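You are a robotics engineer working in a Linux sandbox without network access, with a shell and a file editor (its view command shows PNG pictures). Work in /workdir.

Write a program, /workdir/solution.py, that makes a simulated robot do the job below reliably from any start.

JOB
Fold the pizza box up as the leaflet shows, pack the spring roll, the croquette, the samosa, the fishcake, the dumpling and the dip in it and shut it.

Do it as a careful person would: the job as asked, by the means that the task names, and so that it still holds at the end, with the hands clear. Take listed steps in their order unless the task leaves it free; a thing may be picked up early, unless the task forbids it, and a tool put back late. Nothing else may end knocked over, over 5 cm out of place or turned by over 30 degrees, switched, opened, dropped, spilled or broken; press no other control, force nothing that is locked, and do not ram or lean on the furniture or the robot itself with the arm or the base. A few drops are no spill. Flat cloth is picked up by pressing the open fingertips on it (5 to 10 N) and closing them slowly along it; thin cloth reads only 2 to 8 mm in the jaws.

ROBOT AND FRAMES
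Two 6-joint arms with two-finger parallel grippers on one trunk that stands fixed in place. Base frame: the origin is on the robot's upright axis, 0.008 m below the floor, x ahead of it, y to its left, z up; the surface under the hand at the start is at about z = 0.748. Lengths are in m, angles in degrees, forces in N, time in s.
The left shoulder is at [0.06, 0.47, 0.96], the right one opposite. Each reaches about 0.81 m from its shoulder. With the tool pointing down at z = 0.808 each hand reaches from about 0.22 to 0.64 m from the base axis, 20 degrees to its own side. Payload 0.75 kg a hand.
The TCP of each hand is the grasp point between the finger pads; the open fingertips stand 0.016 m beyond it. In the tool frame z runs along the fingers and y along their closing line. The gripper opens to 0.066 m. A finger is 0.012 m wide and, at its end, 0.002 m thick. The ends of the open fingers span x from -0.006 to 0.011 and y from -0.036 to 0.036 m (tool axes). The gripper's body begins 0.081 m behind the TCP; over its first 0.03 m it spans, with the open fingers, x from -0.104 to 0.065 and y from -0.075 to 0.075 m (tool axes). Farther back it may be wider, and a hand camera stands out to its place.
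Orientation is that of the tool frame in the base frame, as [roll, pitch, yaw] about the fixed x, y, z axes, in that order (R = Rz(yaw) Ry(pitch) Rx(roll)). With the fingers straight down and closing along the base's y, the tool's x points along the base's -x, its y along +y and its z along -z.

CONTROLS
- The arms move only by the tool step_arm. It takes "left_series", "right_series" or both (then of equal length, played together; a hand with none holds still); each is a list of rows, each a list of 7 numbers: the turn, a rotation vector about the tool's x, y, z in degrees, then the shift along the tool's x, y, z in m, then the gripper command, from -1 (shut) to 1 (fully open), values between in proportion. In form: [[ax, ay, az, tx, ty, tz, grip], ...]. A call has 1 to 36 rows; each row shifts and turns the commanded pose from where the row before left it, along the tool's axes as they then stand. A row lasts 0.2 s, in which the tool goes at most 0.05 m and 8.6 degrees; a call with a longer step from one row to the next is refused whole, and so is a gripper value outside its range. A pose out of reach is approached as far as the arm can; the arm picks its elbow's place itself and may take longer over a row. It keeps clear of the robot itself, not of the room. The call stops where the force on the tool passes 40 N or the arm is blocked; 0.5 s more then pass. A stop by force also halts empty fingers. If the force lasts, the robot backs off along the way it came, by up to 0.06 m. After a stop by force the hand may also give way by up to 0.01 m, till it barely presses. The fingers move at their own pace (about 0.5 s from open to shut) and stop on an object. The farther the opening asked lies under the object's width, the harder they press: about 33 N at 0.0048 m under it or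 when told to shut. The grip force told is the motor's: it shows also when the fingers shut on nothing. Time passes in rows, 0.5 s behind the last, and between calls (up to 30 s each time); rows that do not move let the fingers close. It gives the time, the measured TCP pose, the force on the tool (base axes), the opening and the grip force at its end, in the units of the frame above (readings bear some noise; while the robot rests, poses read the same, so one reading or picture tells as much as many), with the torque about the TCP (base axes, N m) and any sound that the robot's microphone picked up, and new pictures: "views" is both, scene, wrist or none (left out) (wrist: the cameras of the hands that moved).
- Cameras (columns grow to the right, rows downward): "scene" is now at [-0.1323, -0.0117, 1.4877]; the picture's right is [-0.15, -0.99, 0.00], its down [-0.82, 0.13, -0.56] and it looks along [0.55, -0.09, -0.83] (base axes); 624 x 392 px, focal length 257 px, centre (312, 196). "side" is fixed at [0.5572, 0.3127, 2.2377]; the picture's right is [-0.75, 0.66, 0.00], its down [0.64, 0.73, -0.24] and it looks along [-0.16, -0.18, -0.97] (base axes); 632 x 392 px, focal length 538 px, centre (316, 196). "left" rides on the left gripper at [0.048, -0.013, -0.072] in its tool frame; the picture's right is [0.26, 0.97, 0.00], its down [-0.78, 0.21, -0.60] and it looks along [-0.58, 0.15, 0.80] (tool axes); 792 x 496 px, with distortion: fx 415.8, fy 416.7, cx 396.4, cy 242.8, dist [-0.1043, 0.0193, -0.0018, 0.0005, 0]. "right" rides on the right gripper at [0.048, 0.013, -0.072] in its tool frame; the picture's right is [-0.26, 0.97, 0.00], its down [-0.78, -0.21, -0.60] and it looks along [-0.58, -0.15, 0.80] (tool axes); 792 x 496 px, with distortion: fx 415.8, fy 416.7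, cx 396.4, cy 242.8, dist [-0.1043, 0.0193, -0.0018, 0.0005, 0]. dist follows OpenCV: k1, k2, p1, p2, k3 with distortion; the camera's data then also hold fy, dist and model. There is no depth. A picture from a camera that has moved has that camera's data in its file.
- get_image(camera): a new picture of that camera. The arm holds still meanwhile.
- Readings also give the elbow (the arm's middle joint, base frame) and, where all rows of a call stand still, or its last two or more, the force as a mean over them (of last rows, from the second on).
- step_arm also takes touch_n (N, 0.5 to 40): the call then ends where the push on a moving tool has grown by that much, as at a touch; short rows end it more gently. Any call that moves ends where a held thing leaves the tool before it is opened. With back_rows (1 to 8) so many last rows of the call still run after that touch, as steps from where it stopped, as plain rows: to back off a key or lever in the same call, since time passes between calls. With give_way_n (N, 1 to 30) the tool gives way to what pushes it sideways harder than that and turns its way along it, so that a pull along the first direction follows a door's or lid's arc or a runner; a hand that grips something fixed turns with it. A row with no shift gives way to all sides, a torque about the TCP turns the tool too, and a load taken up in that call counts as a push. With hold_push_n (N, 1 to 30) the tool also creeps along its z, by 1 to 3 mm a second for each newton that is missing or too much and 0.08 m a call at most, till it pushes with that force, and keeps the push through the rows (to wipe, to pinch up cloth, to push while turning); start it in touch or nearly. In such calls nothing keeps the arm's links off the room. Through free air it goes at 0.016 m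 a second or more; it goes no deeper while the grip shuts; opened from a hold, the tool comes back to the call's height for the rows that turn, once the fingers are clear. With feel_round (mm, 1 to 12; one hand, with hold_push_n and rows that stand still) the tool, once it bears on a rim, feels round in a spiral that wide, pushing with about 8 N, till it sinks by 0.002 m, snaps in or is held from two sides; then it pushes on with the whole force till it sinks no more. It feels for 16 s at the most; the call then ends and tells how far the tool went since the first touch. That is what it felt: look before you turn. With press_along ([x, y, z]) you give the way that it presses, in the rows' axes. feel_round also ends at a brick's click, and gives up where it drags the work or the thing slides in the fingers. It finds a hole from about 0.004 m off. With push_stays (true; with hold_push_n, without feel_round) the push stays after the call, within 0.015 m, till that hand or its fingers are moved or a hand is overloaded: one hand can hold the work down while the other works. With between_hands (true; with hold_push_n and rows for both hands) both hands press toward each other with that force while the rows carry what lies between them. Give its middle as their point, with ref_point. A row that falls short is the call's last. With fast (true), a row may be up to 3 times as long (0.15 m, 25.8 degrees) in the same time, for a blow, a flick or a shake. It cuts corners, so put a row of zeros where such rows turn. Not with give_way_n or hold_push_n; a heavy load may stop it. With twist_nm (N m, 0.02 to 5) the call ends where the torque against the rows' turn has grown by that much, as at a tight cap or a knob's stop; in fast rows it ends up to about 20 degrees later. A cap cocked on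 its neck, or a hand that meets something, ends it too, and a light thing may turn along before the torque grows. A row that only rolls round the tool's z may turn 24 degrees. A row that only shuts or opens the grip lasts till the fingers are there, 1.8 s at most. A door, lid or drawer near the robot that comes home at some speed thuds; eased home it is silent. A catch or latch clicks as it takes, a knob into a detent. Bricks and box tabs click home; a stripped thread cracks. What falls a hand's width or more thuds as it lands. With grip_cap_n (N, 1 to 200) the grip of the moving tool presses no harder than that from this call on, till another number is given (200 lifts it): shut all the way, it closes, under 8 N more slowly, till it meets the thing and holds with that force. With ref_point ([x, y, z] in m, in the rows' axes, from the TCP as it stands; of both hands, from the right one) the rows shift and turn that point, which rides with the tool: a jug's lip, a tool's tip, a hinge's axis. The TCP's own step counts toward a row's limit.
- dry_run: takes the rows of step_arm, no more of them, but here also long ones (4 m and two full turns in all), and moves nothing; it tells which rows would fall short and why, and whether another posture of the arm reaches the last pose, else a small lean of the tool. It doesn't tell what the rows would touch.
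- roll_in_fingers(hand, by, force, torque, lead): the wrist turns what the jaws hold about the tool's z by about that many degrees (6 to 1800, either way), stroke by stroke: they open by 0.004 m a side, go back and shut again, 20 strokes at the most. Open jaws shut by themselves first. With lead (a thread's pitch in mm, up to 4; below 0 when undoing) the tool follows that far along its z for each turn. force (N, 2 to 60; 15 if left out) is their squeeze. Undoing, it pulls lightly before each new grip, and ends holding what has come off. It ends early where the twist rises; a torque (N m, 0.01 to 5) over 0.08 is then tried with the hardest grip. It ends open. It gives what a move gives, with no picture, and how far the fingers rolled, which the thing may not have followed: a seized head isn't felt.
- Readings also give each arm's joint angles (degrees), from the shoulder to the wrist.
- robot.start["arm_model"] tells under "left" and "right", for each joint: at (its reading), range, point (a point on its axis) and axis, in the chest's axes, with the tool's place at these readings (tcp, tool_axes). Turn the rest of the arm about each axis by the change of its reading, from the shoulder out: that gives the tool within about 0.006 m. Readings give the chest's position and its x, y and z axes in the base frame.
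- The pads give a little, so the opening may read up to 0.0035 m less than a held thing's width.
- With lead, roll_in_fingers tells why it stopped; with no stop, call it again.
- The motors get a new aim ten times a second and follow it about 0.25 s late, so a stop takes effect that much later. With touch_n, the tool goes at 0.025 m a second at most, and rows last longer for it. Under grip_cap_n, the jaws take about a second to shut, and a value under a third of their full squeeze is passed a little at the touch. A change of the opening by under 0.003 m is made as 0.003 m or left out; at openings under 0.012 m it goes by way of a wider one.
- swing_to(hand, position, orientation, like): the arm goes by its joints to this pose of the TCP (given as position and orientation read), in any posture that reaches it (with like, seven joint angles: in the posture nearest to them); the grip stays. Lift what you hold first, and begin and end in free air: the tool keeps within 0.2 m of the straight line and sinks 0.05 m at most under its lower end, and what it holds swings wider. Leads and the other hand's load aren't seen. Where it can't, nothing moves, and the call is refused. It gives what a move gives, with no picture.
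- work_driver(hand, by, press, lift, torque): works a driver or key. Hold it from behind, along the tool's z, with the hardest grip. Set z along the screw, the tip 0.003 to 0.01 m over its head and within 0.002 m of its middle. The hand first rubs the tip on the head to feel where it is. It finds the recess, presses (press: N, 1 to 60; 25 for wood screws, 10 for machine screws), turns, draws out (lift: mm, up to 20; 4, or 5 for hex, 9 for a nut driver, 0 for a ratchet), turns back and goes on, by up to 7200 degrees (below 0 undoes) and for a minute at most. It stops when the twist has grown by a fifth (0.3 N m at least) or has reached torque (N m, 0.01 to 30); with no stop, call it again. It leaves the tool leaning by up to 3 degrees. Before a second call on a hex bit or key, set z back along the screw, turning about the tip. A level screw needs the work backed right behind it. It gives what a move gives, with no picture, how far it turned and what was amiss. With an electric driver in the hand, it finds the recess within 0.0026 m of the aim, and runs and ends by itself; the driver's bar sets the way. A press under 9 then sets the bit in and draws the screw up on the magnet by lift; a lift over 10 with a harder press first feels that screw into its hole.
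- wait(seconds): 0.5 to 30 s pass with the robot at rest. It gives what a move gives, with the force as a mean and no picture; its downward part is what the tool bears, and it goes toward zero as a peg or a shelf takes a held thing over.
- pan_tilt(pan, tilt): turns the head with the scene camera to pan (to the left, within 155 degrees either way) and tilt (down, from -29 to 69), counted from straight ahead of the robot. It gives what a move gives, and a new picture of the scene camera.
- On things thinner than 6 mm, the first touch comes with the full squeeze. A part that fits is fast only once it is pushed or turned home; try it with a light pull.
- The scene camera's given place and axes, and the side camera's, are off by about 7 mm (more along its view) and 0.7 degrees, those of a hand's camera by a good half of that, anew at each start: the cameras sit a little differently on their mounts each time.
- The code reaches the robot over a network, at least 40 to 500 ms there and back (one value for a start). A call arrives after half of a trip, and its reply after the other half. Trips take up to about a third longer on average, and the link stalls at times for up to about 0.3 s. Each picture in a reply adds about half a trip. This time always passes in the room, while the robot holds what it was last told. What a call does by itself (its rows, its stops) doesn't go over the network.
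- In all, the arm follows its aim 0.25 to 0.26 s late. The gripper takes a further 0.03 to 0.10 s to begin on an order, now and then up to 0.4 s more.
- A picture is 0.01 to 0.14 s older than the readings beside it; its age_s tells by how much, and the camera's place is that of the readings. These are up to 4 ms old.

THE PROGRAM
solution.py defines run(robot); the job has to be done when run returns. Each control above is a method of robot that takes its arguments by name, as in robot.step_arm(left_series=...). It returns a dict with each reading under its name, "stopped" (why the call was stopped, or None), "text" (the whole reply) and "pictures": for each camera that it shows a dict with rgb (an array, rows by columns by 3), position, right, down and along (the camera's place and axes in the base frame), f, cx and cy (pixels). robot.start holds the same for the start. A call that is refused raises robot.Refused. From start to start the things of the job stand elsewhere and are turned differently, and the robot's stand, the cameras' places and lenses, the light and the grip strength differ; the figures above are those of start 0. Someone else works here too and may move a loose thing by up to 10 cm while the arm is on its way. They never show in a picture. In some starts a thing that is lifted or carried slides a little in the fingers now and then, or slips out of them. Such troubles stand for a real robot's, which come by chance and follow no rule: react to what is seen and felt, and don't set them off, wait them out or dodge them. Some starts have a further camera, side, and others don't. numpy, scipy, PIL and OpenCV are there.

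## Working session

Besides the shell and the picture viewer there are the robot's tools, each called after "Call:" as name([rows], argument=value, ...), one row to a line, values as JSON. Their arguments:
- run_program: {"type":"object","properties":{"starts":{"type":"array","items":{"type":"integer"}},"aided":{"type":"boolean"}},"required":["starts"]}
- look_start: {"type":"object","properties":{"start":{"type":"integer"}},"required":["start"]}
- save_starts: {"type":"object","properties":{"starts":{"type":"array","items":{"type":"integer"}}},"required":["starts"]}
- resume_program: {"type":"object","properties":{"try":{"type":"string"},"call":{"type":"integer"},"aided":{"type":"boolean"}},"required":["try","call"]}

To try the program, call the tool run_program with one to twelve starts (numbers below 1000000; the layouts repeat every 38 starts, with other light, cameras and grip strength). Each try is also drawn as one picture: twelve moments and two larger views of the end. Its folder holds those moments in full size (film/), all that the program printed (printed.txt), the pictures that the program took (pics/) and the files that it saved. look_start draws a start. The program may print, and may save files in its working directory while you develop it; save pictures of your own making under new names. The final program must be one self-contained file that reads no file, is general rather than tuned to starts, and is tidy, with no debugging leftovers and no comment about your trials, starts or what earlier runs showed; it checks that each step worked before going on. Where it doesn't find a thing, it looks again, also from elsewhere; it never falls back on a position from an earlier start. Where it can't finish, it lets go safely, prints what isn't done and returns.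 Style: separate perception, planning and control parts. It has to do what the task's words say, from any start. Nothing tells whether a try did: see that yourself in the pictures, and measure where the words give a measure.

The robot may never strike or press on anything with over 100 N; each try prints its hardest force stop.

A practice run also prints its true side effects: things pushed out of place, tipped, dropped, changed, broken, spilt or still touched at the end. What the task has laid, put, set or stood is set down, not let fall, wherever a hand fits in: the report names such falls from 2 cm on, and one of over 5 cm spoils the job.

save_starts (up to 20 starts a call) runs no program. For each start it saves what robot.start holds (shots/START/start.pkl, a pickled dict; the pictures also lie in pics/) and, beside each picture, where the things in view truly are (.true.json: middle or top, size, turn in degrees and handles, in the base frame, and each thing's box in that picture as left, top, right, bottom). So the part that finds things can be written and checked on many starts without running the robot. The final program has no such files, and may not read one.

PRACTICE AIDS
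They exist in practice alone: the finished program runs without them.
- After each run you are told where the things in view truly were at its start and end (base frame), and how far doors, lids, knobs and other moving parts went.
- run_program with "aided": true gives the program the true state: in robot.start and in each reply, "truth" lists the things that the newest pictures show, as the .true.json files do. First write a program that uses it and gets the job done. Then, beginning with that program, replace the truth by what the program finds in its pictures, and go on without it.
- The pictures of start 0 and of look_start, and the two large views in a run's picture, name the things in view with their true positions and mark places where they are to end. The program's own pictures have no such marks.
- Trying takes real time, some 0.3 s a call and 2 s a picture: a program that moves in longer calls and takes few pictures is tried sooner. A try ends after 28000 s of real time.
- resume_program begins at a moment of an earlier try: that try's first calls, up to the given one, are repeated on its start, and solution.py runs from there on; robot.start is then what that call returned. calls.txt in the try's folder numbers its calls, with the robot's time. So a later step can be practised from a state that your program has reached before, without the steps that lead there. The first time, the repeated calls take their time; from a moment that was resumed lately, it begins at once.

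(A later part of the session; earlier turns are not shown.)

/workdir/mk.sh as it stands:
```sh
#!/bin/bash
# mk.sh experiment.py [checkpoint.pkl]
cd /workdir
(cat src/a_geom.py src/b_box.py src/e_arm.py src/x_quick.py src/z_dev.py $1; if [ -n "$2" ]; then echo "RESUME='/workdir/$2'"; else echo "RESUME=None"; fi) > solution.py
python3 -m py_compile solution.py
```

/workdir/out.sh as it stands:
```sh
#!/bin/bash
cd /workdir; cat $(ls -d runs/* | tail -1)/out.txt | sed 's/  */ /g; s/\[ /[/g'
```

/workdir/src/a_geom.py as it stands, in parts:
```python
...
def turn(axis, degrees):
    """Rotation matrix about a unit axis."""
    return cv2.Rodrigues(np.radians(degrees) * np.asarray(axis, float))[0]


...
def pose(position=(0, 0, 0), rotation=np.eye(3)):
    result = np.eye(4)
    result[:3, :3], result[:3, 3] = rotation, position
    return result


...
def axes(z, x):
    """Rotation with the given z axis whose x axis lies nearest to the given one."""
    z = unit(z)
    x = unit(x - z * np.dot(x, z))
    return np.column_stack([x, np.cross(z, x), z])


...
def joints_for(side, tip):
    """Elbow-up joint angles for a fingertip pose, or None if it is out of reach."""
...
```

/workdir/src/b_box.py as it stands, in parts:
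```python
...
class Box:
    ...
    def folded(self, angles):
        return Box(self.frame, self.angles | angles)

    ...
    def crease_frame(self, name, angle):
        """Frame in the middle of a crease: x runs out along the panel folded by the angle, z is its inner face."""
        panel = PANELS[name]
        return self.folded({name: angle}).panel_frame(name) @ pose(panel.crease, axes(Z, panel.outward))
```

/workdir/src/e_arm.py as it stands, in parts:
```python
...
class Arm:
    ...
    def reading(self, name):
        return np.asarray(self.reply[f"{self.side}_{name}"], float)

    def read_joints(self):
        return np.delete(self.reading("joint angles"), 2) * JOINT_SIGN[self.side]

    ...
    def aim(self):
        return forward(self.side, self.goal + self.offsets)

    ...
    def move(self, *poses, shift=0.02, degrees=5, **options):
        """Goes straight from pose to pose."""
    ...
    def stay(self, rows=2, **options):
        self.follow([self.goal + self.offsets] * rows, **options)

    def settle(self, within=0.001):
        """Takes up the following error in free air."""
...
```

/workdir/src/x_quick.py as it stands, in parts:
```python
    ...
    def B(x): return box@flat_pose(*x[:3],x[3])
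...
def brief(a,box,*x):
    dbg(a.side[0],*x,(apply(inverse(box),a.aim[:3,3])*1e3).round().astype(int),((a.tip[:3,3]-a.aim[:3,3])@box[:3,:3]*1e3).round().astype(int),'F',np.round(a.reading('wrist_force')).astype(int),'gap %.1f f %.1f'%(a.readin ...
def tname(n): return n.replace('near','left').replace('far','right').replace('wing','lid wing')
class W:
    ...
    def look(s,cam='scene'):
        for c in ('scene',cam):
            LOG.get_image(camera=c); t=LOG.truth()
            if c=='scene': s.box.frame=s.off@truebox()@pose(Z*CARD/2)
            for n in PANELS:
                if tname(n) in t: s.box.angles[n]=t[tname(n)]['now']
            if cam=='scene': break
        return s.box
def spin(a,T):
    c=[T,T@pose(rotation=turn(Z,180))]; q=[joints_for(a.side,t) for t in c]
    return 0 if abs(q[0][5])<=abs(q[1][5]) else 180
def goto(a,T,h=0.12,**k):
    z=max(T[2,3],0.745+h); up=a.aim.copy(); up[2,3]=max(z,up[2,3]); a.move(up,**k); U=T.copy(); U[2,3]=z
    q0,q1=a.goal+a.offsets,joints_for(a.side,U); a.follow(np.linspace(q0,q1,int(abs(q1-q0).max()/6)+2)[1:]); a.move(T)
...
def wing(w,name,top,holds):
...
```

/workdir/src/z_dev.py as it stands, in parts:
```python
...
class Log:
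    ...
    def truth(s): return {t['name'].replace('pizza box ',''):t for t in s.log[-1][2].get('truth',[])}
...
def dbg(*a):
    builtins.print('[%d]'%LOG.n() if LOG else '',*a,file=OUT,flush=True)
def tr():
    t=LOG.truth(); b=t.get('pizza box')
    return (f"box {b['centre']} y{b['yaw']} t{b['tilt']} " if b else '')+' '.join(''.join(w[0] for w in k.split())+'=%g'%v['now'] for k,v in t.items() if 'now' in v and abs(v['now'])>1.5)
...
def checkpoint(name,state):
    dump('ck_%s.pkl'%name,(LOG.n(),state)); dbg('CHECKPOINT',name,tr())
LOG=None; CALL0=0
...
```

```bash
cd /workdir && cat src/z_dev.py dev/e24.py dev/e26.py calls.py mont.py dev/lay.py; cat runs/037_start8/out.txt | head -50; ls runs/037_start8 runs/037_start8/film | head -80
```

```text
# ---- development harness ----
import pickle, builtins, time, traceback, base64, zlib
np.set_printoptions(precision=4, suppress=True, linewidth=200)
class Log:
    def __init__(s,robot):
        s.robot=robot; s.log=[]; s.start=robot.start; s.Refused=robot.Refused; s.add('start',{},robot.start)
    def add(s,n,k,r):
        s.log.append((n,k,{a:(b if a!='pictures' else {c:{x:y for x,y in p.items() if x!='rgb'} for c,p in b.items()}) for a,b in r.items()}))
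        for c,p in r.get('pictures',{}).items(): cv2.imwrite('c%04d_%s.jpg'%(s.n(),c),p['rgb'][...,::-1],[cv2.IMWRITE_JPEG_QUALITY,97,cv2.IMWRITE_JPEG_SAMPLING_FACTOR,cv2.IMWRITE_JPEG_SAMPLING_FACTOR_444])
        if r.get('stopped'): dbg('STOPPED',r['stopped'])
        for a in r:
            if a not in s.start and not any(w in a for w in('joints allow','mean force','taken','would fall','stops so far','stopped in')): dbg('NOTE',a,r[a])
    def n(s): return len(s.log)-1+CALL0
    def truth(s): return {t['name'].replace('pizza box ',''):t for t in s.log[-1][2].get('truth',[])}
    def __getattr__(s,n):
        def f(**k):
            r=getattr(s.robot,n)(**k); s.add(n,k,r); return r
        return f
    def __reduce__(s): return (_thelog,())
def _thelog(): return LOG
OUT=None
def dbg(*a):
    builtins.print('[%d]'%LOG.n() if LOG else '',*a,file=OUT,flush=True)
def tr():
    t=LOG.truth(); b=t.get('pizza box')
    return (f"box {b['centre']} y{b['yaw']} t{b['tilt']} " if b else '')+' '.join(''.join(w[0] for w in k.split())+'=%g'%v['now'] for k,v in t.items() if 'now' in v and abs(v['now'])>1.5)
class _P(pickle.Pickler):
    def persistent_id(s,o):
        if o is LOG: return 'LOG'
        if isinstance(o,type) and globals().get(o.__name__) is o and o.__module__==Log.__module__: return o.__name__
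class _U(pickle.Unpickler):
    def persistent_load(s,i): return globals()[i]
def dump(name,state):
    with open(name,'wb') as f: _P(f).dump(state)
def checkpoint(name,state):
    dump('ck_%s.pkl'%name,(LOG.n(),state)); dbg('CHECKPOINT',name,tr())
LOG=None; CALL0=0
def run(robot):
    global LOG,OUT,CALL0
    OUT=open('out.txt','w'); LOG=Log(robot); state=None
    if RESUME: CALL0,state=_U(open(RESUME,'rb')).load()
    try: main(LOG,state)
    except Exception as e: dbg('EXC',[(f.name,f.lineno) for f in traceback.extract_tb(e.__traceback__)][1:],repr(e))
    finally: pickle.dump(LOG.log,open('log.pkl','wb'))
def main(robot,w):
    a=L=w.arms['left']; R=w.arms['right']; B=w.look('left').frame; P=lambda h:B@tool((0.07,-0.1067+0.0033,h),-Z,0)
    goto(L,P(0.07),gap=0.03); L.move(P(0.006)); L.settle(); L.stay(8,gap=0,grip_cap_n=200)
    Q=lambda h:B@pose((-0.065,-0.1067+0.005,h),turn(X,40)@axes(-Z,-X)); goto(R,Q(0.065),gap=0); R.settle(); R.move(Q(0.054))
    for f,c in ((5,6),(10,6),(15,6),(20,6),(20,0),(25,0)): L.stay(5,grip_cap_n=c or 5,gap=0 if c else 0.02); R.stay(3,push=-f*Z,at=(0,0,0)); w.look('right'); brief(R,B,f,c)
    R.stay(2,push=0); R.move(Q(0.07)@pose(-Z*0.1)); L.stay(3,gap=0.03); L.move(P(0.08)); goto(R,tool((0.3,-0.3,1.0),-Z,0))
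    carry(w,L,'near side',0.0,0.39,0.12,8); checkpoint('seat',w)
    for n,al in(('far wing',0.0),('near wing',0.0),('lid flap',0.0)):
        ratchet(w,L,n,al,35); overfold(w,L,n,al,140,5); checkpoint(n.replace(' ',''),w)
def main(robot,w):
    L=w.arms['left']; carry(w,L,'near side',0.0,0.40,0.14,0)
    ratchet(w,L,'lid flap',0,35,stop=12); hold_tray(w); raise_lid(w,135); checkpoint('up',w)
    wing(w,'far wing',150,(5,25,60,120)); wing(w,'near wing',150,(60,)); checkpoint('wings',w)
import pickle,sys,glob,numpy as np
np.set_printoptions(precision=1,suppress=True,linewidth=200)
d=sys.argv[1] if len(sys.argv)>1 and sys.argv[1]!='-' else sorted(glob.glob('runs/*'))[-1]
L=pickle.load(open(d+'/log.pkl','rb')); a=int(sys.argv[2]) if len(sys.argv)>2 else -12; b=int(sys.argv[3]) if len(sys.argv)>3 else None
for i,(n,k,r) in list(enumerate(L))[a:b]:
    if n!='step_arm': print(i,n,k); continue
    for h in('left','right'):
        if h+'_series' in k:
            R=np.array(k[h+'_series']); print(i,h[0],len(R),'p',(np.array(r[h+'_position'])*1e3).round().astype(int),'o',np.array(r[h+'_orientation']).round().astype(int),'F',np.array(r[h+'_wrist_force']).round().astype(int),'g%.1f/%.1f f%.1f'%(r[h+'_finger_gap']*1e3,(R[-1,6]+1)*33,r[h+'_finger_force']),'q',np.delete(np.array(r[h+'_joint angles']),2).round().astype(int),(r['stopped'] or '')[:60])
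import sys
from PIL import Image, ImageDraw
def mont(files,out,cols=3,scale=1.0,labels=None):
    ims=[Image.open(f).convert('RGB') if isinstance(f,str) else f for f in files]
    w=int(max(i.width for i in ims)*scale); h=int(max(i.height for i in ims)*scale)
    rows=(len(ims)+cols-1)//cols
    W=Image.new('RGB',(w*cols,h*rows)); d=ImageDraw.Draw(W)
    for i,im in enumerate(ims):
        if scale!=1: im=im.resize((int(im.width*scale),int(im.height*scale)),Image.LANCZOS)
        W.paste(im,((i%cols)*w,(i//cols)*h))
        l=labels[i] if labels else (files[i] if isinstance(files[i],str) else str(i))
        d.text(((i%cols)*w+3,(i//cols)*h+3),l[-40:],fill=(255,255,0))
    W.save(out)
if __name__=='__main__':
    mont(sys.argv[4:],sys.argv[1],int(sys.argv[2]),float(sys.argv[3]))
import pickle,json,glob
exec(open('/workdir/src/a_geom.py').read())
exec(open('/workdir/src/x_quick.py').readline())
def things(s):
    T={}
    for f in glob.glob(f'/workdir/shots/{s}/pics/*.true.json'):
        for t in json.load(open(f))['things']: T[t['name']]=t
    return T
if __name__=='__main__':
    ims=[]
    for s in range(38):
        T=things(s); im=np.full((200,300,3),255,np.uint8)
        px=lambda P:np.int32(np.c_[170-np.array(P)[:,1]*220,210-np.array(P)[:,0]*220]*16)
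        def rect(t,c):
            a,b=t['size'][0]/2,t['size'][1]/2; cv2.polylines(im,[px(apply(flat_pose(*t['centre'],t['yaw']),[[a,b,0],[-a,b,0],[-a,-b,0],[a,-b,0]]))],True,c,1,16,4)
        H=np.array(HALF); poly=np.vstack([H,H[-2:0:-1]*[-1,1]]); b=T['pizza box']
        cv2.fillPoly(im,[px(apply(flat_pose(*b['centre'],b['yaw']),np.c_[poly,0*poly[:,0]]))],(120,180,230),16,4); rect(b,(0,0,0))
        for k,t in T.items():
            if 'size' in t and 'centre' in t and k!='pizza box': rect(t,(200,0,0))
        cv2.polylines(im,[px([[0.18,-1],[0.18,1]])],False,(0,0,255),1,16,4)
        for h in HANDS: cv2.circle(im,tuple(map(int,px([SHOULDER[h]])[0])),int(0.59*220*16),(0,160,0),1,16,4)
        cv2.putText(im,str(s),(3,15),0,0.5,(0,0,0)); im[0]=0; im[:,0]=0; ims.append(im)
        r=pickle.load(open(f'/workdir/shots/{s}/start.pkl','rb'))
        o=np.abs([r[h+'_orientation'] for h in HANDS])
        if np.abs(o-[180,0,180]).max()>2: print(s,o)
    ims+=[ims[0]*0]*2
    cv2.imwrite('/tmp/m.png',np.vstack([np.hstack(ims[i:i+5]) for i in range(0,40,5)]))
[621] box [0.396, 0.139, 0.745] y1.0 t0 ls=88.9 lfe=89.6 lbe=71.1 wt=84.6 iw=94.5 fw=89.5 rs=88.9
[632] level 1 -2.5 [-2.5  0.7  0.6 -2.1]
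[637] l 35 4.9 [ 6  0 15] [ 6 -3  0] F [-2  8 20] gap 47.0 f 7.1 0 lf=44.9 lbe=71.1 rbe=75.3
[666] l 30 [  0 308 114] [-1  1 -2] F [ 5  2 -3] gap 0.0 f 0.0 0 wt=85 fw=90.5 iw=94.2 rfe=90.8 lf=46.9 rs=89 ls=89
[669] l 90 [  0 109 201] [-4  3 -4] F [-5  2 -1] gap 0.0 f 0.0 0 wt=85 fw=90.5 iw=94.2 rfe=90.8 rs=89 ls=89 lbe=71.1 rbe=75.3
[672] l 135 [  0   2 159] [-2  2 -1] F [-5  4  0] gap 0.0 f 0.1 0 wt=85 fw=90.5 iw=94.2 rs=89 ls=89 rbe=75.3 lbe=71.1
[676] l [ -1 426 147] [-4 -1 -4] F [-2 -4  1] gap 0.0 f 0.2 0 wt=85 fw=90.5 iw=94.2 rfe=90.8 lf=46.9 rs=89 ls=89
[676] CHECKPOINT up box [0.397, 0.132, 0.745] y1.0 t0 wt=85 fw=90.5 iw=94.2 rfe=90.8 lf=46.9 rs=89 ls=89
[678] [-99, -99]
[679] EXC [('main', 571), ('wing', 516), ('goto', 412)] TypeError("unsupported operand type(s) for -: 'NoneType' and 'float'")
runs/037_start8:
c0611_scene.jpg
c0612_left.jpg
c0622_scene.jpg
c0623_left.jpg
c0641_scene.jpg
c0642_left.jpg
c0643_scene.jpg
c0644_left.jpg
c0653_scene.jpg
c0654_left.jpg
c0665_scene.jpg
c0666_left.jpg
c0668_scene.jpg
c0669_left.jpg
c0671_scene.jpg
c0672_left.jpg
c0675_scene.jpg
c0676_left.jpg
c0677_scene.jpg
c0678_left.jpg
calls.txt
ck_up.pkl
film
film.png
log.pkl
out.txt
pics
printed.txt
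solution.py

runs/037_start8/film:
00_786s.png
01_787s.png
02_800s.png
03_827s.png
04_828s.png
05_837s.png
06_852s.png
07_857s.png
08_860s.png
09_869s.png
10_869s.png
11_872s.png
```

View /workdir/start0/pics/000_scene.png

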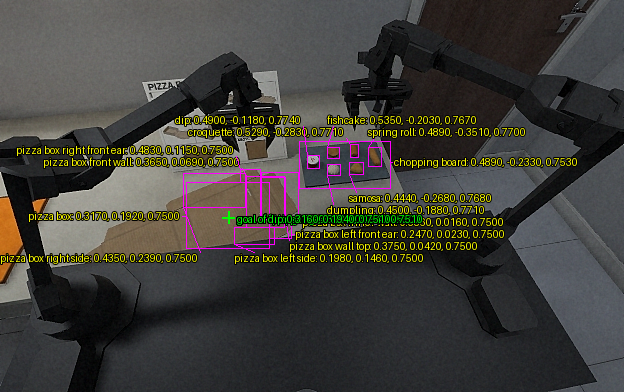

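```bash
cd /workdir && python3 mont.py /tmp/m.png 2 0.9 runs/037_start8/c0653_scene.jpg runs/037_start8/c0654_left.jpg runs/037_start8/c0666_left.jpg runs/037_start8/c0672_left.jpg
```

```text
(no output)
```

View /tmp/m.png

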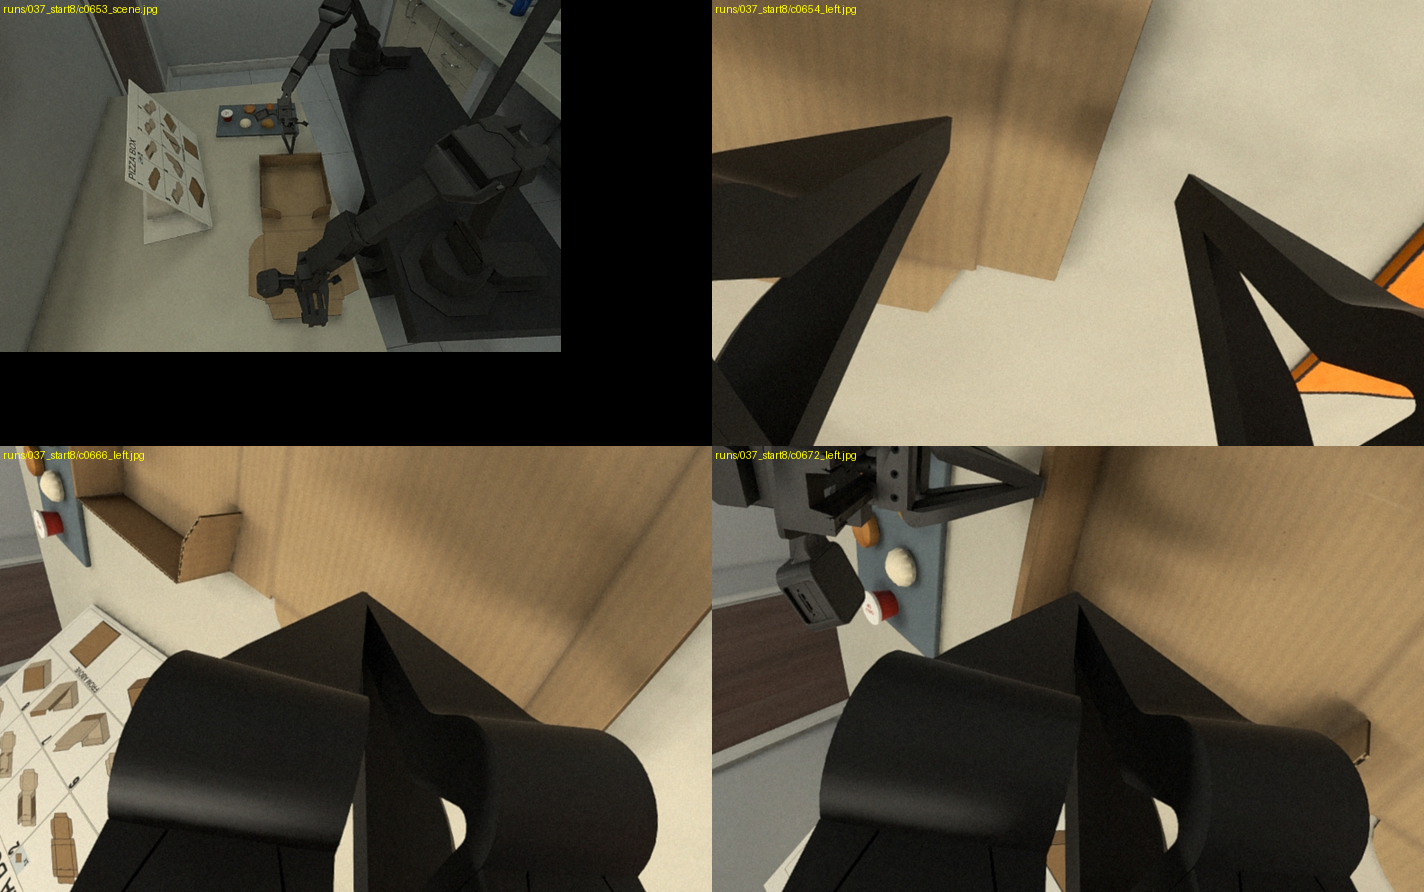

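```bash
cd /workdir && cat >> src/x_quick.py <<'EOF'
def lift_lid(w,top,hold):
    a=w.arms['left']; box=w.look('left'); B=box.frame; R0=axes(-X,Y); R0=R0@turn(Z,spin(a,box.crease_frame('lid flap',90)@pose(rotation=R0)))
    def G(t,f,r=0.02): return box.folded({'back wall':min(t,88),'lid':max(t-88,0)}).crease_frame('lid flap',f)@pose((r,0,0),R0)
    goto(a,G(0,55,0.07),gap=0.03); a.move(G(0,55,0.025)); a.settle(); a.stay(4,gap=0,grip_cap_n=25); brief(a,B,'grip')
    fl=lambda t:np.interp(t,[0,35,90,135],[55,55,0,-15])
    for t0,t1 in((0,30),(30,88),(88,top)):
        a.move(*[G(t,fl(t),0.025) for t in np.linspace(t0,t1,12)]); w.look('left'); brief(a,B,t1,tr()[:36],a.read_joints())
    LOG.wait(seconds=hold)
    a.move(*[G(t,10,0.025) for t in np.linspace(top-20,75,10)]); a.stay(3,gap=0.05); a.move(G(75,10,0.08)); w.look('left'); brief(a,B,tr()[:36])
EOF
cat > dev/e27.py <<'EOF'
def main(robot,w):
    lift_lid(w,135,10); checkpoint('up',w)
    wing(w,'far wing',150,(5,25,60,120)); checkpoint('fw',w); wing(w,'near wing',150,(60,)); checkpoint('wings',w)
EOF
./mk.sh dev/e27.py runs/037_start8/ck_up.pkl
```

```text
(no output)
```

Call:
resume_program(try="037_start8", call=676, aided=true)

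```text
start 8: the program ran to its end; ended at 884 s after 14 calls; force stops 0; side effects: pizza box flap is still touched; pizza box roll is still touched; picture: runs/038_start8/film.png
truly, at the start (base frame, m): pizza box middle [0.416, 0.12, 0.745], turned -4.0 degrees; spring roll middle [0.392, -0.221, 0.765], turned -85.0 degrees; pizza box inside top [0.416, 0.122, 0.746], turned -4.0 degrees; croquette middle [0.461, -0.26, 0.766], turned -94.0 degrees; samosa middle [0.474, -0.174, 0.763], turned -79.0 degrees; fishcake middle [0.541, -0.264, 0.762], turned -89.0 degrees; dumpling middle [0.554, -0.179, 0.766], turned -97.0 degrees; dip middle [0.625, -0.218, 0.769], turned -74.0 degrees; pizza box left front ear middle [0.28, -0.002, 0.745], turned to -0.0 degrees (shut 90.0, open 0.0); pizza box left side middle [0.289, 0.13, 0.745], turned to 0.0 degrees (shut 90.0, open 0.0); pizza box front wall middle [0.406, -0.012, 0.745], turned to -0.0 degrees (shut 90.0, open 0.0); chopping board middle [0.51, -0.219, 0.748], turned -89.0 degrees; pizza box wall top middle [0.404, -0.04, 0.745], turned to -0.0 degrees (shut 90.0, open 0.0); pizza box inner wall middle [0.402, -0.069, 0.745], turned to 0.0 degrees (shut 90.0, open 0.0); pizza box left back ear middle [0.3, 0.261, 0.745], turned to 0.0 degrees (shut 90.0, open 0.0); pizza box right front ear middle [0.533, -0.022, 0.745], turned to -0.0 degrees (shut 90.0, open 0.0)
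truly, at the end (base frame, m): pizza box middle [0.395, 0.132, 0.762], turned 2.0 degrees; spring roll middle [0.392, -0.221, 0.765], turned -85.0 degrees; pizza box inside top [0.395, 0.133, 0.764], turned 2.0 degrees; croquette middle [0.461, -0.26, 0.766], turned -94.0 degrees; samosa middle [0.474, -0.174, 0.763], turned -79.0 degrees; fishcake middle [0.541, -0.264, 0.762], turned -89.0 degrees; dumpling middle [0.554, -0.179, 0.766], turned -97.0 degrees; dip middle [0.625, -0.218, 0.769], turned -74.0 degrees; pizza box wall top middle [0.398, 0.022, 0.796], turned to 89.7 degrees (shut 90.0, open 0.0); pizza box lid flap middle [0.391, 0.249, 1.018], turned to -9.2 degrees (shut 90.0, open 0.0); pizza box front wall middle [0.398, 0.023, 0.77], turned to 90.5 degrees (shut 90.0, open 0.0); pizza box inner wall middle [0.398, 0.03, 0.771], turned to 89.5 degrees (shut 90.0, open 0.0); pizza box right front ear middle [0.471, 0.029, 0.771], turned to 90.8 degrees (shut 90.0, open 0.0); pizza box lid middle [0.391, 0.267, 0.897], turned to 80.6 degrees (shut 90.0, open 0.0); pizza box right side middle [0.497, 0.131, 0.788], turned to 89.2 degrees (shut 90.0, open 0.0); pizza box left side middle [0.293, 0.125, 0.788], turned to 89.2 degrees (shut 90.0, open 0.0)
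truly, parts that move: pizza box left front ear turns from 90 (shut) to 0 (open) degrees: -0 at the start, -0 to 89.7 on the way, 89.6 at the end; pizza box left side turns from 90 (shut) to 0 (open) degrees: 0 at the start, 0 to 89.2 on the way, 89.2 at the end; pizza box front wall turns from 90 (shut) to 0 (open) degrees: -0 at the start, -0 to 90.6 on the way, 90.5 at the end; pizza box wall top turns from 90 (shut) to 0 (open) degrees: -0 at the start, -0 to 89.7 on the way, 89.7 at the end; pizza box inner wall turns from 90 (shut) to 0 (open) degrees: 0 at the start, 0 to 94.5 on the way, 89.5 at the end; pizza box left back ear turns from 90 (shut) to 0 (open) degrees: 0 at the start, 0 to 71.1 on the way, 71.1 at the end; pizza box right front ear turns from 90 (shut) to 0 (open) degrees: -0 at the start, -0 to 90.9 on the way, 90.8 at the end; pizza box back wall turns from 90 (shut) to 0 (open) degrees: 0 at the start, -0.2 to 0.1 on the way, -0 at the end
```

```bash
cd /workdir && ./out.sh
```

```text
[684] l grip [0 374 20] [0 -1 1] F [0 0 0] gap 1.9 f 33.0 0 wt=87.7 lf=54.8 fw=89.5 iw=91.5 rfe=89.6 rs=89.1 ls=89.1
[687] l 30 box [0.395, 0.129, 0.748] y1.0 t2 wt [2.3 2.9 116.5 -8.3 62.4 4.2] [0 328 152] [-2 1 -2] F [2 2 -3] gap 1.9 f 32.8 2 wt=88.1 lf=52.6 fw=90.5 iw=91.1 l=21 rs=89.1 ls=89.1
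[690] l 88 box [0.395, 0.132, 0.762] y2.0 t10 w [-32.3 8.5 83.5 -2.3 89.9 -34. ] [-2 115 278] [-1 5 -1] F [-6 5 -4] gap 1.9 f 32.7 10 wt=89.7 lf=-9.2 fw=90.5 iw=89.5 rfe=90.8 l=80.6 rs=89.2 ls=89.2
[690] EXC [('main', 578), ('lift_lid', 529), ('move', 310)] Setback("a pose is out of the left arm's reach")
```

```bash
cd /workdir && cat >> src/x_quick.py <<'EOF'
def hold_side(w,f=12,p=35,y=-0.01):
    R=w.arms['right']; B=w.look('left').frame; Rt=turn(X,p)@axes(-Z,Y); Q=lambda h:B@pose((-0.102,y,0.03),Rt)@pose(-Z*h); dbg(joints_for('right',Q(0)))
    goto(R,Q(0.06),gap=0.04); R.move(Q(0)); R.settle(); R.stay(4,gap=0,grip_cap_n=200); R.stay(3,push=-f*Z,at=(0,0,0)); brief(R,B,'hold')
EOF
cat > dev/e27.py <<'EOF'
def main(robot,w):
    R=w.arms['right']; R.stay(2,push=0); R.move(R.aim@pose(-Z*0.05)); hold_side(w)
    lift_lid(w,105,10); checkpoint('up',w)
    wing(w,'far wing',150,(5,25,60,120)); checkpoint('fw',w); wing(w,'near wing',150,(60,)); checkpoint('wings',w)
EOF
./mk.sh dev/e27.py runs/037_start8/ck_up.pkl
```

```text
(no output)
```

Call:
resume_program(try="037_start8", call=676, aided=true)

```text
start 8: the program ran to its end; ended at 926 s after 43 calls; force stops 0; side effects: pizza box left side is still touched; picture: runs/039_start8/film.png
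truly, at the start (base frame, m): pizza box middle [0.416, 0.12, 0.745], turned -4.0 degrees; spring roll middle [0.392, -0.221, 0.765], turned -85.0 degrees; pizza box inside top [0.416, 0.122, 0.746], turned -4.0 degrees; croquette middle [0.461, -0.26, 0.766], turned -94.0 degrees; samosa middle [0.474, -0.174, 0.763], turned -79.0 degrees; fishcake middle [0.541, -0.264, 0.762], turned -89.0 degrees; dumpling middle [0.554, -0.179, 0.766], turned -97.0 degrees; dip middle [0.625, -0.218, 0.769], turned -74.0 degrees; pizza box left front ear middle [0.28, -0.002, 0.745], turned to -0.0 degrees (shut 90.0, open 0.0); pizza box left side middle [0.289, 0.13, 0.745], turned to 0.0 degrees (shut 90.0, open 0.0); pizza box front wall middle [0.406, -0.012, 0.745], turned to -0.0 degrees (shut 90.0, open 0.0); chopping board middle [0.51, -0.219, 0.748], turned -89.0 degrees; pizza box wall top middle [0.404, -0.04, 0.745], turned to -0.0 degrees (shut 90.0, open 0.0); pizza box inner wall middle [0.402, -0.069, 0.745], turned to 0.0 degrees (shut 90.0, open 0.0); pizza box left back ear middle [0.3, 0.261, 0.745], turned to 0.0 degrees (shut 90.0, open 0.0); pizza box right front ear middle [0.533, -0.022, 0.745], turned to -0.0 degrees (shut 90.0, open 0.0)
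truly, at the end (base frame, m): pizza box middle [0.406, 0.119, 0.745], turned -3.0 degrees; spring roll middle [0.392, -0.221, 0.765], turned -85.0 degrees; pizza box inside top [0.406, 0.121, 0.746], turned -3.0 degrees; croquette middle [0.461, -0.26, 0.766], turned -94.0 degrees; samosa middle [0.474, -0.174, 0.763], turned -79.0 degrees; fishcake middle [0.541, -0.264, 0.762], turned -89.0 degrees; dumpling middle [0.554, -0.179, 0.766], turned -97.0 degrees; dip middle [0.625, -0.218, 0.769], turned -74.0 degrees; pizza box left side middle [0.304, 0.123, 0.77], turned to 89.1 degrees (shut 90.0, open 0.0); pizza box left front ear middle [0.329, 0.019, 0.771], turned to 89.6 degrees (shut 90.0, open 0.0); pizza box left back ear middle [0.337, 0.229, 0.771], turned to 81.9 degrees (shut 90.0, open 0.0); pizza box inner wall middle [0.402, 0.019, 0.771], turned to 93.2 degrees (shut 90.0, open 0.0); pizza box wall top middle [0.402, 0.015, 0.796], turned to 86.0 degrees (shut 90.0, open 0.0); pizza box front wall middle [0.401, 0.012, 0.77], turned to 89.4 degrees (shut 90.0, open 0.0); pizza box back wall middle [0.412, 0.251, 0.747], turned to 5.0 degrees (shut 90.0, open 0.0); pizza box right front ear middle [0.474, 0.012, 0.771], turned to 89.6 degrees (shut 90.0, open 0.0)
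truly, parts that move: pizza box left front ear turns from 90 (shut) to 0 (open) degrees: -0 at the start, -0 to 89.6 on the way, 89.6 at the end; pizza box left side turns from 90 (shut) to 0 (open) degrees: 0 at the start, 0 to 89.5 on the way, 89.1 at the end; pizza box front wall turns from 90 (shut) to 0 (open) degrees: -0 at the start, -0 to 89.6 on the way, 89.4 at the end; pizza box wall top turns from 90 (shut) to 0 (open) degrees: -0 at the start, -0 to 87.5 on the way, 86 at the end; pizza box inner wall turns from 90 (shut) to 0 (open) degrees: 0 at the start, 0 to 93.2 on the way, 93.2 at the end; pizza box left back ear turns from 90 (shut) to 0 (open) degrees: 0 at the start, 0 to 81.9 on the way, 81.9 at the end; pizza box right front ear turns from 90 (shut) to 0 (open) degrees: -0 at the start, -0 to 89.8 on the way, 89.6 at the end; pizza box right side turns from 90 (shut) to 0 (open) degrees: 89.1 at the start, 88.9 to 89.1 on the way, 88.9 at the end
```

```bash
cd /workdir && ./out.sh
```

```text
[680] [63.0444 48.8955 74.2162 32.61 28.8874 128.0945]
[690] r hold [-102 -10 30] [2 2 3] F [3 4 14] gap 1.9 f 33.0 0 ls=89.4 iw=91.7 wt=87.5 lbe=71.1 fw=89.4 lf=46.1 rfe=89.6
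[701] l grip [0 374 20] [0 -1 0] F [-3 -2 2] gap 1.9 f 33.2 0 lf=54.3 ls=89.5 iw=91.7 wt=87.4 lbe=71.1 fw=89.4
[704] l 30 box [0.397, 0.129, 0.745] y1.0 t0 lf [2. 3.4 116.2 -8.7 62.2 4.3] [0 328 152] [-4 -1 -3] F [0 -1 -6] gap 1.9 f 33.1 0 lf=50.3 ls=89 l=24 iw=91.7 wt=87.4 lbe=71.5 fw=89.4
[707] l 88 box [0.403, 0.129, 0.761] y-2.0 t7 l [-31.7 9.5 83.5 -2.2 90.2 -32.7] [-2 117 278] [-2 8 -9] F [-7 7 -13] gap 2.2 f 33.0 7 lf=-6.3 ls=88.7 iw=91.8 lbe=73.7 wt=87.4 fw=89.4 l=79.3
[710] l 105 box [0.41, 0.123, 0.762] y-5.0 t8 lf [-41.3 24.2 64. 5.7 101.8 -38.8] [7 53 271] [1 11 -9] F [-8 12 -13] gap 2.2 f 32.9 8 lf=-10.1 ls=88.7 iw=92.9 lbe=75.4 wt=86.2 fw=89.4 l=90.2
[716] l box [0.406, 0.119, 0.745] y-3.0 t0 l [29 174 324] [-5 3 -4] F [-2 1 -3] gap 49.9 f 0.0 0 ls=89 lbe=81.9 iw=93.2 wt=86 fw=89.4 bw=5 rfe=89.6 rs=88.9
[716] CHECKPOINT up box [0.406, 0.119, 0.745] y-3.0 t0 ls=89 lbe=81.9 iw=93.2 wt=86 fw=89.4 bw=5 rfe=89.6 rs=88.9
[718] [-99, -99]
[719] EXC [('main', 583), ('wing', 516), ('goto', 412)] TypeError("unsupported operand type(s) for -: 'NoneType' and 'float'")
```

```bash
cd /workdir && cat >> src/x_quick.py <<'EOF'
def ear2(w,a,name,top,holds):
    box=w.look(a.side); up=np.sign(box.crease_frame(name,0)[2,1]); R0=axes(-up*Y,X); R0=R0@turn(Z,spin(a,box.crease_frame(name,120)@pose(rotation=R0)))
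    G=lambda th,h:box.crease_frame(name,th)@pose((0.04,up*h,0),R0); t0=box.angles[name]
    goto(a,G(t0,0.045),gap=0.03); a.move(G(t0,0.005)); a.settle()
    for hold in holds:
        a.stay(3,gap=0,grip_cap_n=20); a.move(*[G(t,0.005) for t in np.linspace(t0,top,14)],degrees=8); LOG.get_image(camera=a.side); brief(a,box.frame,'top',tr()[:34],a.reading('moment'))
        for i in range(0,hold,30): LOG.wait(seconds=min(30,hold-i))
        t0=85; a.move(*[G(t,0.005) for t in np.linspace(top,t0,10)],degrees=8); a.stay(3,gap=0.04); LOG.get_image(camera=a.side); brief(a,box.frame,'rest',hold)
    a.move(G(t0,0.045))
EOF
cat > dev/e28.py <<'EOF'
def main(robot,w):
    L=w.arms['left']; R=w.arms['right']; R.stay(2,push=0); R.move(R.aim@pose(-Z*0.05))
    ear2(w,L,'near back ear',160,(10,20,30)); ear2(w,L,'far back ear',140,(30,60,120,240)); LOG.wait(seconds=30); w.look('left'); dbg(tr()); hold_side(w); checkpoint('ears',w)
    lift_lid(w,105,10); checkpoint('up',w); dbg(w.box.angles)
EOF
./mk.sh dev/e28.py runs/037_start8/ck_up.pkl
```

```text
(no output)
```

Call:
resume_program(try="037_start8", call=676, aided=true)

```text
start 8: the program ran to its end; ended at 1578 s after 121 calls; force stops 0; side effects: pizza box left side is still touched; picture: runs/040_start8/film.png
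truly, at the start (base frame, m): pizza box middle [0.416, 0.12, 0.745], turned -4.0 degrees; spring roll middle [0.392, -0.221, 0.765], turned -85.0 degrees; pizza box inside top [0.416, 0.122, 0.746], turned -4.0 degrees; croquette middle [0.461, -0.26, 0.766], turned -94.0 degrees; samosa middle [0.474, -0.174, 0.763], turned -79.0 degrees; fishcake middle [0.541, -0.264, 0.762], turned -89.0 degrees; dumpling middle [0.554, -0.179, 0.766], turned -97.0 degrees; dip middle [0.625, -0.218, 0.769], turned -74.0 degrees; pizza box left front ear middle [0.28, -0.002, 0.745], turned to -0.0 degrees (shut 90.0, open 0.0); pizza box left side middle [0.289, 0.13, 0.745], turned to 0.0 degrees (shut 90.0, open 0.0); pizza box front wall middle [0.406, -0.012, 0.745], turned to -0.0 degrees (shut 90.0, open 0.0); chopping board middle [0.51, -0.219, 0.748], turned -89.0 degrees; pizza box wall top middle [0.404, -0.04, 0.745], turned to -0.0 degrees (shut 90.0, open 0.0); pizza box inner wall middle [0.402, -0.069, 0.745], turned to 0.0 degrees (shut 90.0, open 0.0); pizza box left back ear middle [0.3, 0.261, 0.745], turned to 0.0 degrees (shut 90.0, open 0.0); pizza box right front ear middle [0.533, -0.022, 0.745], turned to -0.0 degrees (shut 90.0, open 0.0)
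truly, at the end (base frame, m): pizza box middle [0.38, 0.085, 0.745], turned -14.0 degrees; spring roll middle [0.392, -0.221, 0.765], turned -85.0 degrees; pizza box inside top [0.381, 0.086, 0.746], turned -14.0 degrees; croquette middle [0.461, -0.26, 0.766], turned -94.0 degrees; samosa middle [0.474, -0.174, 0.763], turned -79.0 degrees; fishcake middle [0.541, -0.264, 0.762], turned -89.0 degrees; dumpling middle [0.554, -0.179, 0.766], turned -97.0 degrees; dip middle [0.625, -0.218, 0.769], turned -74.0 degrees; pizza box left side middle [0.282, 0.11, 0.77], turned to 89.6 degrees (shut 90.0, open 0.0); pizza box left front ear middle [0.284, 0.003, 0.77], turned to 89.6 degrees (shut 90.0, open 0.0); pizza box inner wall middle [0.355, -0.012, 0.771], turned to 97.2 degrees (shut 90.0, open 0.0); pizza box left back ear middle [0.335, 0.204, 0.77], turned to 87.7 degrees (shut 90.0, open 0.0); pizza box wall top middle [0.354, -0.016, 0.796], turned to 81.9 degrees (shut 90.0, open 0.0); pizza box front wall middle [0.354, -0.019, 0.77], turned to 89.5 degrees (shut 90.0, open 0.0); pizza box lid flap middle [0.449, 0.352, 0.952], turned to 8.1 degrees (shut 90.0, open 0.0); pizza box back wall middle [0.412, 0.211, 0.755], turned to 23.8 degrees (shut 90.0, open 0.0)
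truly, parts that move: pizza box left front ear turns from 90 (shut) to 0 (open) degrees: -0 at the start, -0 to 89.6 on the way, 89.6 at the end; pizza box left side turns from 90 (shut) to 0 (open) degrees: 0 at the start, 0 to 90.2 on the way, 89.6 at the end; pizza box front wall turns from 90 (shut) to 0 (open) degrees: -0 at the start, -0 to 89.5 on the way, 89.5 at the end; pizza box wall top turns from 90 (shut) to 0 (open) degrees: -0 at the start, -0 to 87.5 on the way, 81.9 at the end; pizza box inner wall turns from 90 (shut) to 0 (open) degrees: 0 at the start, 0 to 97.2 on the way, 97.2 at the end; pizza box left back ear turns from 90 (shut) to 0 (open) degrees: 0 at the start, 0 to 154.4 on the way, 87.7 at the end; pizza box right front ear turns from 90 (shut) to 0 (open) degrees: -0 at the start, -0 to 89.6 on the way, 89.6 at the end; pizza box right side turns from 90 (shut) to 0 (open) degrees: 89.1 at the start, 88.8 to 90.9 on the way, 88.8 at the end
```

```bash
cd /workdir && ./out.sh
```

```text
[690] l top box [0.386, 0.116, 0.745] y-5.0 t0 [0.15 0.12 0.12] [-88 66 32] [1 0 0] F [5 -4 1] gap 2.2 f 19.8 0 lbe=154.4 wt=87.5 ls=89.2 fw=89.4 iw=91.7 rbe=75.4 rs=89.1
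[694] l rest 10 [-62 107 33] [-1 1 0] F [2 -2 -3] gap 40.1 f 0.1 0 lbe=77.4 wt=87.5 fw=89.4 iw=91.7 ls=89.1 rbe=75.4 rs=89.1
[697] l top box [0.362, 0.099, 0.745] y-16.0 t [0.03 0.09 0.06] [-88 66 32] [0 -1 0] F [5 -4 0] gap 1.9 f 20.8 0 lbe=143.4 ls=89.5 wt=87.5 iw=91.7 fw=89.4 rs=89.1 rbe=75.4
[701] l rest 20 [-62 107 33] [0 0 0] F [6 -4 -2] gap 40.1 f 0.1 0 lbe=74.7 wt=87.4 iw=91.7 fw=89.4 ls=89.3 rs=89.1 rbe=75.4
[704] l top box [0.361, 0.1, 0.745] y-16.0 t0 [-0.13 0.09 0.1 ] [-88 66 32] [1 -1 0] F [3 -3 0] gap 2.2 f 20.3 0 lbe=143.3 ls=90.2 wt=87.4 iw=91.7 fw=89.4 rs=89.1 rbe=75.4
[708] l rest 30 [-62 107 33] [-1 1 0] F [2 -2 -2] gap 40.1 f 0.1 0 lbe=74.7 wt=87.4 iw=91.7 fw=89.4 rs=89.1 ls=89.9 rbe=75.4
[722] l top box [0.36, 0.1, 0.745] y-16.0 t0 r [-0.02 -0.09 -0.08] [76 73 32] [0 -2 2] F [-5 5 3] gap 1.9 f 20.3 0 rbe=138.7 rs=89.3 wt=87.4 iw=91.7 fw=89.4 lbe=74.8 ls=89.9
[726] l rest 30 [62 107 33] [0 -2 3] F [6 -4 -2] gap 40.1 f 0.1 0 rbe=84 wt=87.4 iw=91.8 fw=89.4 rs=89.3 lbe=74.8
[729] l top box [0.362, 0.098, 0.745] y-15.0 t [0.09 0.11 -0.09] [76 73 32] [0 -2 4] F [-4 4 2] gap 1.9 f 20.5 0 rbe=138.1 rs=89.7 wt=87.4 iw=91.8 fw=89.4 lbe=74.8 ls=89.9
[734] l rest 60 [62 107 33] [-1 -2 3] F [5 -5 -3] gap 40.1 f 0.1 0 rbe=83.6 wt=87.4 iw=91.8 fw=89.4 rs=89.9 lbe=74.8
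[737] l top box [0.363, 0.096, 0.745] y-14.0 t [0.09 -0.14 -0.15] [76 73 32] [-1 -3 3] F [-6 5 2] gap 1.9 f 21.5 0 rbe=137.1 wt=87.4 rs=90.2 iw=91.8 fw=89.5 lbe=74.8 ls=89.8
[744] l rest 120 [62 107 33] [-2 -1 3] F [1 -2 -2] gap 40.1 f 0.1 0 rbe=82.4 wt=87.4 iw=91.8 fw=89.5 rs=90.3 lbe=74.9
[747] l top box [0.367, 0.094, 0.745] y-12.0 t [-0.05 0.07 -0.09] [76 73 32] [-1 -2 3] F [-5 5 2] gap 1.9 f 22.4 0 rbe=135.5 wt=87.4 rs=90.8 iw=91.8 fw=89.5 lbe=74.9 ls=89.8
[758] l rest 240 [62 107 33] [-1 0 2] F [2 -1 -2] gap 40.1 f 0.1 0 rbe=80.6 wt=87.3 iw=91.8 fw=89.4 rs=90.8 lbe=74.9
[762] box [0.369, 0.09, 0.745] y-12.0 t0 rbe=80.6 wt=87.3 iw=91.8 fw=89.4 rs=90.8 lbe=74.9
[764] [68.0588 43.4716 85.3977 18.2334 17.31 154.8671]
[774] r hold [-102 -10 30] [0 0 -1] F [-3 -8 17] gap 1.9 f 32.5 0 ls=89.7 rbe=80.6 iw=91.8 wt=87.3 fw=89.4 rs=90.8 lbe=74.9
[774] CHECKPOINT ears box [0.37, 0.09, 0.745] y-12.0 t0 ls=89.7 rbe=80.6 iw=91.8 wt=87.3 fw=89.4 rs=90.8 lbe=74.9
[782] l grip [0 374 20] [0 -1 -1] F [-1 0 2] gap 1.9 f 33.7 0 lf=53.9 ls=89.8 iw=91.8 wt=87.3 fw=89.4 lbe=74.9
[785] l 30 box [0.37, 0.091, 0.745] y-12.0 t0 l [-5.1 12.1 104.3 -8.5 65.9 9.5] [0 328 152] [-2 -2 -3] F [0 1 -4] gap 1.9 f 33.2 0 lf=50 ls=89.6 l=24.4 iw=91.8 wt=87.3 fw=89.4 lbe=75.2
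[788] l 88 box [0.377, 0.086, 0.759] y-16.0 t7 [-37. 14. 77.9 -2.3 91.4 -24.3] [-1 116 278] [-6 4 -12] F [-7 8 -13] gap 2.4 f 32.6 7 lf=-6.2 ls=88.6 iw=92.7 wt=86.4 lbe=78.1 fw=89.4 l=74.7
[791] l 105 box [0.38, 0.08, 0.75] y-17.0 t3 lf= [-47.6 27.2 58.3 5.3 102.4 -30.3] [11 49 271] [-7 2 -5] F [-10 10 -7] gap 1.9 f 33.0 3 lf=-9.8 ls=89.3 iw=97.2 lbe=87.4 wt=81.9 fw=89.5 l=49.4
[797] l box [0.38, 0.085, 0.745] y-14.0 t0 l [27 171 324] [-5 1 -4] F [-7 4 -5] gap 49.9 f 0.1 0 ls=89.6 iw=97.2 lbe=87.7 wt=81.9 fw=89.5 lf=8.1 bw=23.8 rfe=89.6
[797] CHECKPOINT up box [0.38, 0.085, 0.745] y-14.0 t0 ls=89.6 iw=97.2 lbe=87.7 wt=81.9 fw=89.5 lf=8.1 bw=23.8 rfe=89.6
[797] {'floor': 0.0, 'front wall': 89.5, 'wall top': 81.9, 'inner wall': 97.2, 'back wall': 23.8, 'lid': 49.4, 'lid flap': 8.1, 'near side': 89.6, 'near front ear': 89.6, 'near back ear': 87.7, 'near wing': 0.2, 'far side': 88.8, 'far front ear': 89.6, 'far back ear': 80.6, 'far wing': 0.3}
```

```bash
cd /workdir && cat > dev/e29.py <<'EOF'
def probe(w,a,name,G,t0,seq):
    for top,hold,back in seq:
        a.move(G(t0)); a.stay(6,gap=0,grip_cap_n=20); a.move(*[G(t) for t in np.linspace(t0,top,10)],degrees=8)
        for i in range(0,hold,30): LOG.wait(seconds=min(30,hold-i))
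        LOG.get_image(camera=a.side); m=LOG.truth()[tname(name)]['now']
        a.move(*[G(t) for t in np.linspace(top,back,4)],degrees=8); LOG.get_image(camera=a.side); b=LOG.truth()[tname(name)]['now']; a.stay(4,gap=0.05); LOG.get_image(camera=a.side); t0=LOG.truth()[tname(name)]['now']
        LOG.wait(seconds=10); LOG.get_image(camera=a.side); dbg(name,'top',m,'hold',hold,'released',b,'rest',t0,LOG.truth()[tname(name)]['now'],tr()[:34])
def main(robot,w):
    L=w.arms['left']; R=w.arms['right']; R.stay(2,push=0); R.move(R.aim@pose(-Z*0.05)); hold_side(w,y=-0.06)
    name='far back ear'; box=w.look('left'); up=np.sign(box.crease_frame(name,0)[2,1]); R0=axes(-up*Y,X); R0=R0@turn(Z,spin(L,box.crease_frame(name,120)@pose(rotation=R0)))
    G=lambda th,h=0.005:box.crease_frame(name,th)@pose((0.04,up*h,0),R0); t0=box.angles[name]
    goto(L,G(t0,0.045),gap=0.03); probe(w,L,name,G,t0,[(115,0,110),(140,0,115),(140,30,115),(160,0,120),(160,60,120),(60,0,62),(115,0,110)]); L.move(G(95,0.05))
    name='lid flap'; box=w.look('left'); R0=axes(-X,Y); R0=R0@turn(Z,spin(L,box.crease_frame(name,90)@pose(rotation=R0))); G=lambda th,r=0.025:box.crease_frame(name,th)@pose((r,0,0),R0)
    goto(L,G(55,0.07),gap=0.03); probe(w,L,name,G,55,[(90,0,75),(110,0,90),(110,30,90),(135,0,100),(135,60,100)]); L.move(G(90,0.08)); checkpoint('p',w)
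EOF
./mk.sh dev/e29.py runs/037_start8/ck_up.pkl
```

```text
(no output)
```

Call:
resume_program(try="037_start8", call=676, aided=true)

```text
start 8: the program ran to its end; ended at 1352 s after 152 calls; force stops 0; side effects: pizza box left side is still touched; picture: runs/041_start8/film.png
truly, at the start (base frame, m): pizza box middle [0.416, 0.12, 0.745], turned -4.0 degrees; spring roll middle [0.392, -0.221, 0.765], turned -85.0 degrees; pizza box inside top [0.416, 0.122, 0.746], turned -4.0 degrees; croquette middle [0.461, -0.26, 0.766], turned -94.0 degrees; samosa middle [0.474, -0.174, 0.763], turned -79.0 degrees; fishcake middle [0.541, -0.264, 0.762], turned -89.0 degrees; dumpling middle [0.554, -0.179, 0.766], turned -97.0 degrees; dip middle [0.625, -0.218, 0.769], turned -74.0 degrees; pizza box left front ear middle [0.28, -0.002, 0.745], turned to -0.0 degrees (shut 90.0, open 0.0); pizza box left side middle [0.289, 0.13, 0.745], turned to 0.0 degrees (shut 90.0, open 0.0); pizza box front wall middle [0.406, -0.012, 0.745], turned to -0.0 degrees (shut 90.0, open 0.0); chopping board middle [0.51, -0.219, 0.748], turned -89.0 degrees; pizza box wall top middle [0.404, -0.04, 0.745], turned to -0.0 degrees (shut 90.0, open 0.0); pizza box inner wall middle [0.402, -0.069, 0.745], turned to 0.0 degrees (shut 90.0, open 0.0); pizza box left back ear middle [0.3, 0.261, 0.745], turned to 0.0 degrees (shut 90.0, open 0.0); pizza box right front ear middle [0.533, -0.022, 0.745], turned to -0.0 degrees (shut 90.0, open 0.0)
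truly, at the end (base frame, m): pizza box middle [0.39, 0.128, 0.745], turned 1.0 degrees; spring roll middle [0.392, -0.221, 0.765], turned -85.0 degrees; pizza box inside top [0.39, 0.13, 0.746], turned 1.0 degrees; croquette middle [0.461, -0.26, 0.766], turned -94.0 degrees; samosa middle [0.474, -0.174, 0.763], turned -79.0 degrees; fishcake middle [0.541, -0.264, 0.762], turned -89.0 degrees; dumpling middle [0.554, -0.179, 0.766], turned -97.0 degrees; dip middle [0.625, -0.218, 0.769], turned -74.0 degrees; pizza box left front ear middle [0.319, 0.023, 0.77], turned to 89.6 degrees (shut 90.0, open 0.0); pizza box left side middle [0.288, 0.126, 0.77], turned to 90.0 degrees (shut 90.0, open 0.0); pizza box lid flap middle [0.384, 0.492, 0.765], turned to 79.9 degrees (shut 90.0, open 0.0); pizza box inner wall middle [0.392, 0.028, 0.771], turned to 91.8 degrees (shut 90.0, open 0.0); pizza box wall top middle [0.392, 0.024, 0.796], turned to 87.4 degrees (shut 90.0, open 0.0); pizza box front wall middle [0.392, 0.021, 0.77], turned to 89.4 degrees (shut 90.0, open 0.0); pizza box lid middle [0.386, 0.387, 0.745], turned to -0.0 degrees (shut 90.0, open 0.0); pizza box left lid wing middle [0.268, 0.389, 0.745], turned to 0.2 degrees (shut 90.0, open 0.0)
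truly, parts that move: pizza box left front ear turns from 90 (shut) to 0 (open) degrees: -0 at the start, -0 to 89.6 on the way, 89.6 at the end; pizza box left side turns from 90 (shut) to 0 (open) degrees: 0 at the start, 0 to 90 on the way, 90 at the end; pizza box front wall turns from 90 (shut) to 0 (open) degrees: -0 at the start, -0 to 89.5 on the way, 89.4 at the end; pizza box wall top turns from 90 (shut) to 0 (open) degrees: -0 at the start, -0 to 87.5 on the way, 87.4 at the end; pizza box inner wall turns from 90 (shut) to 0 (open) degrees: 0 at the start, 0 to 91.8 on the way, 91.8 at the end; pizza box left back ear turns from 90 (shut) to 0 (open) degrees: 0 at the start, 0 to 71.2 on the way, 71.2 at the end; pizza box right front ear turns from 90 (shut) to 0 (open) degrees: -0 at the start, -0 to 89.6 on the way, 89.6 at the end; pizza box right side turns from 90 (shut) to 0 (open) degrees: 89.1 at the start, 88.9 to 89.3 on the way, 89.3 at the end
```

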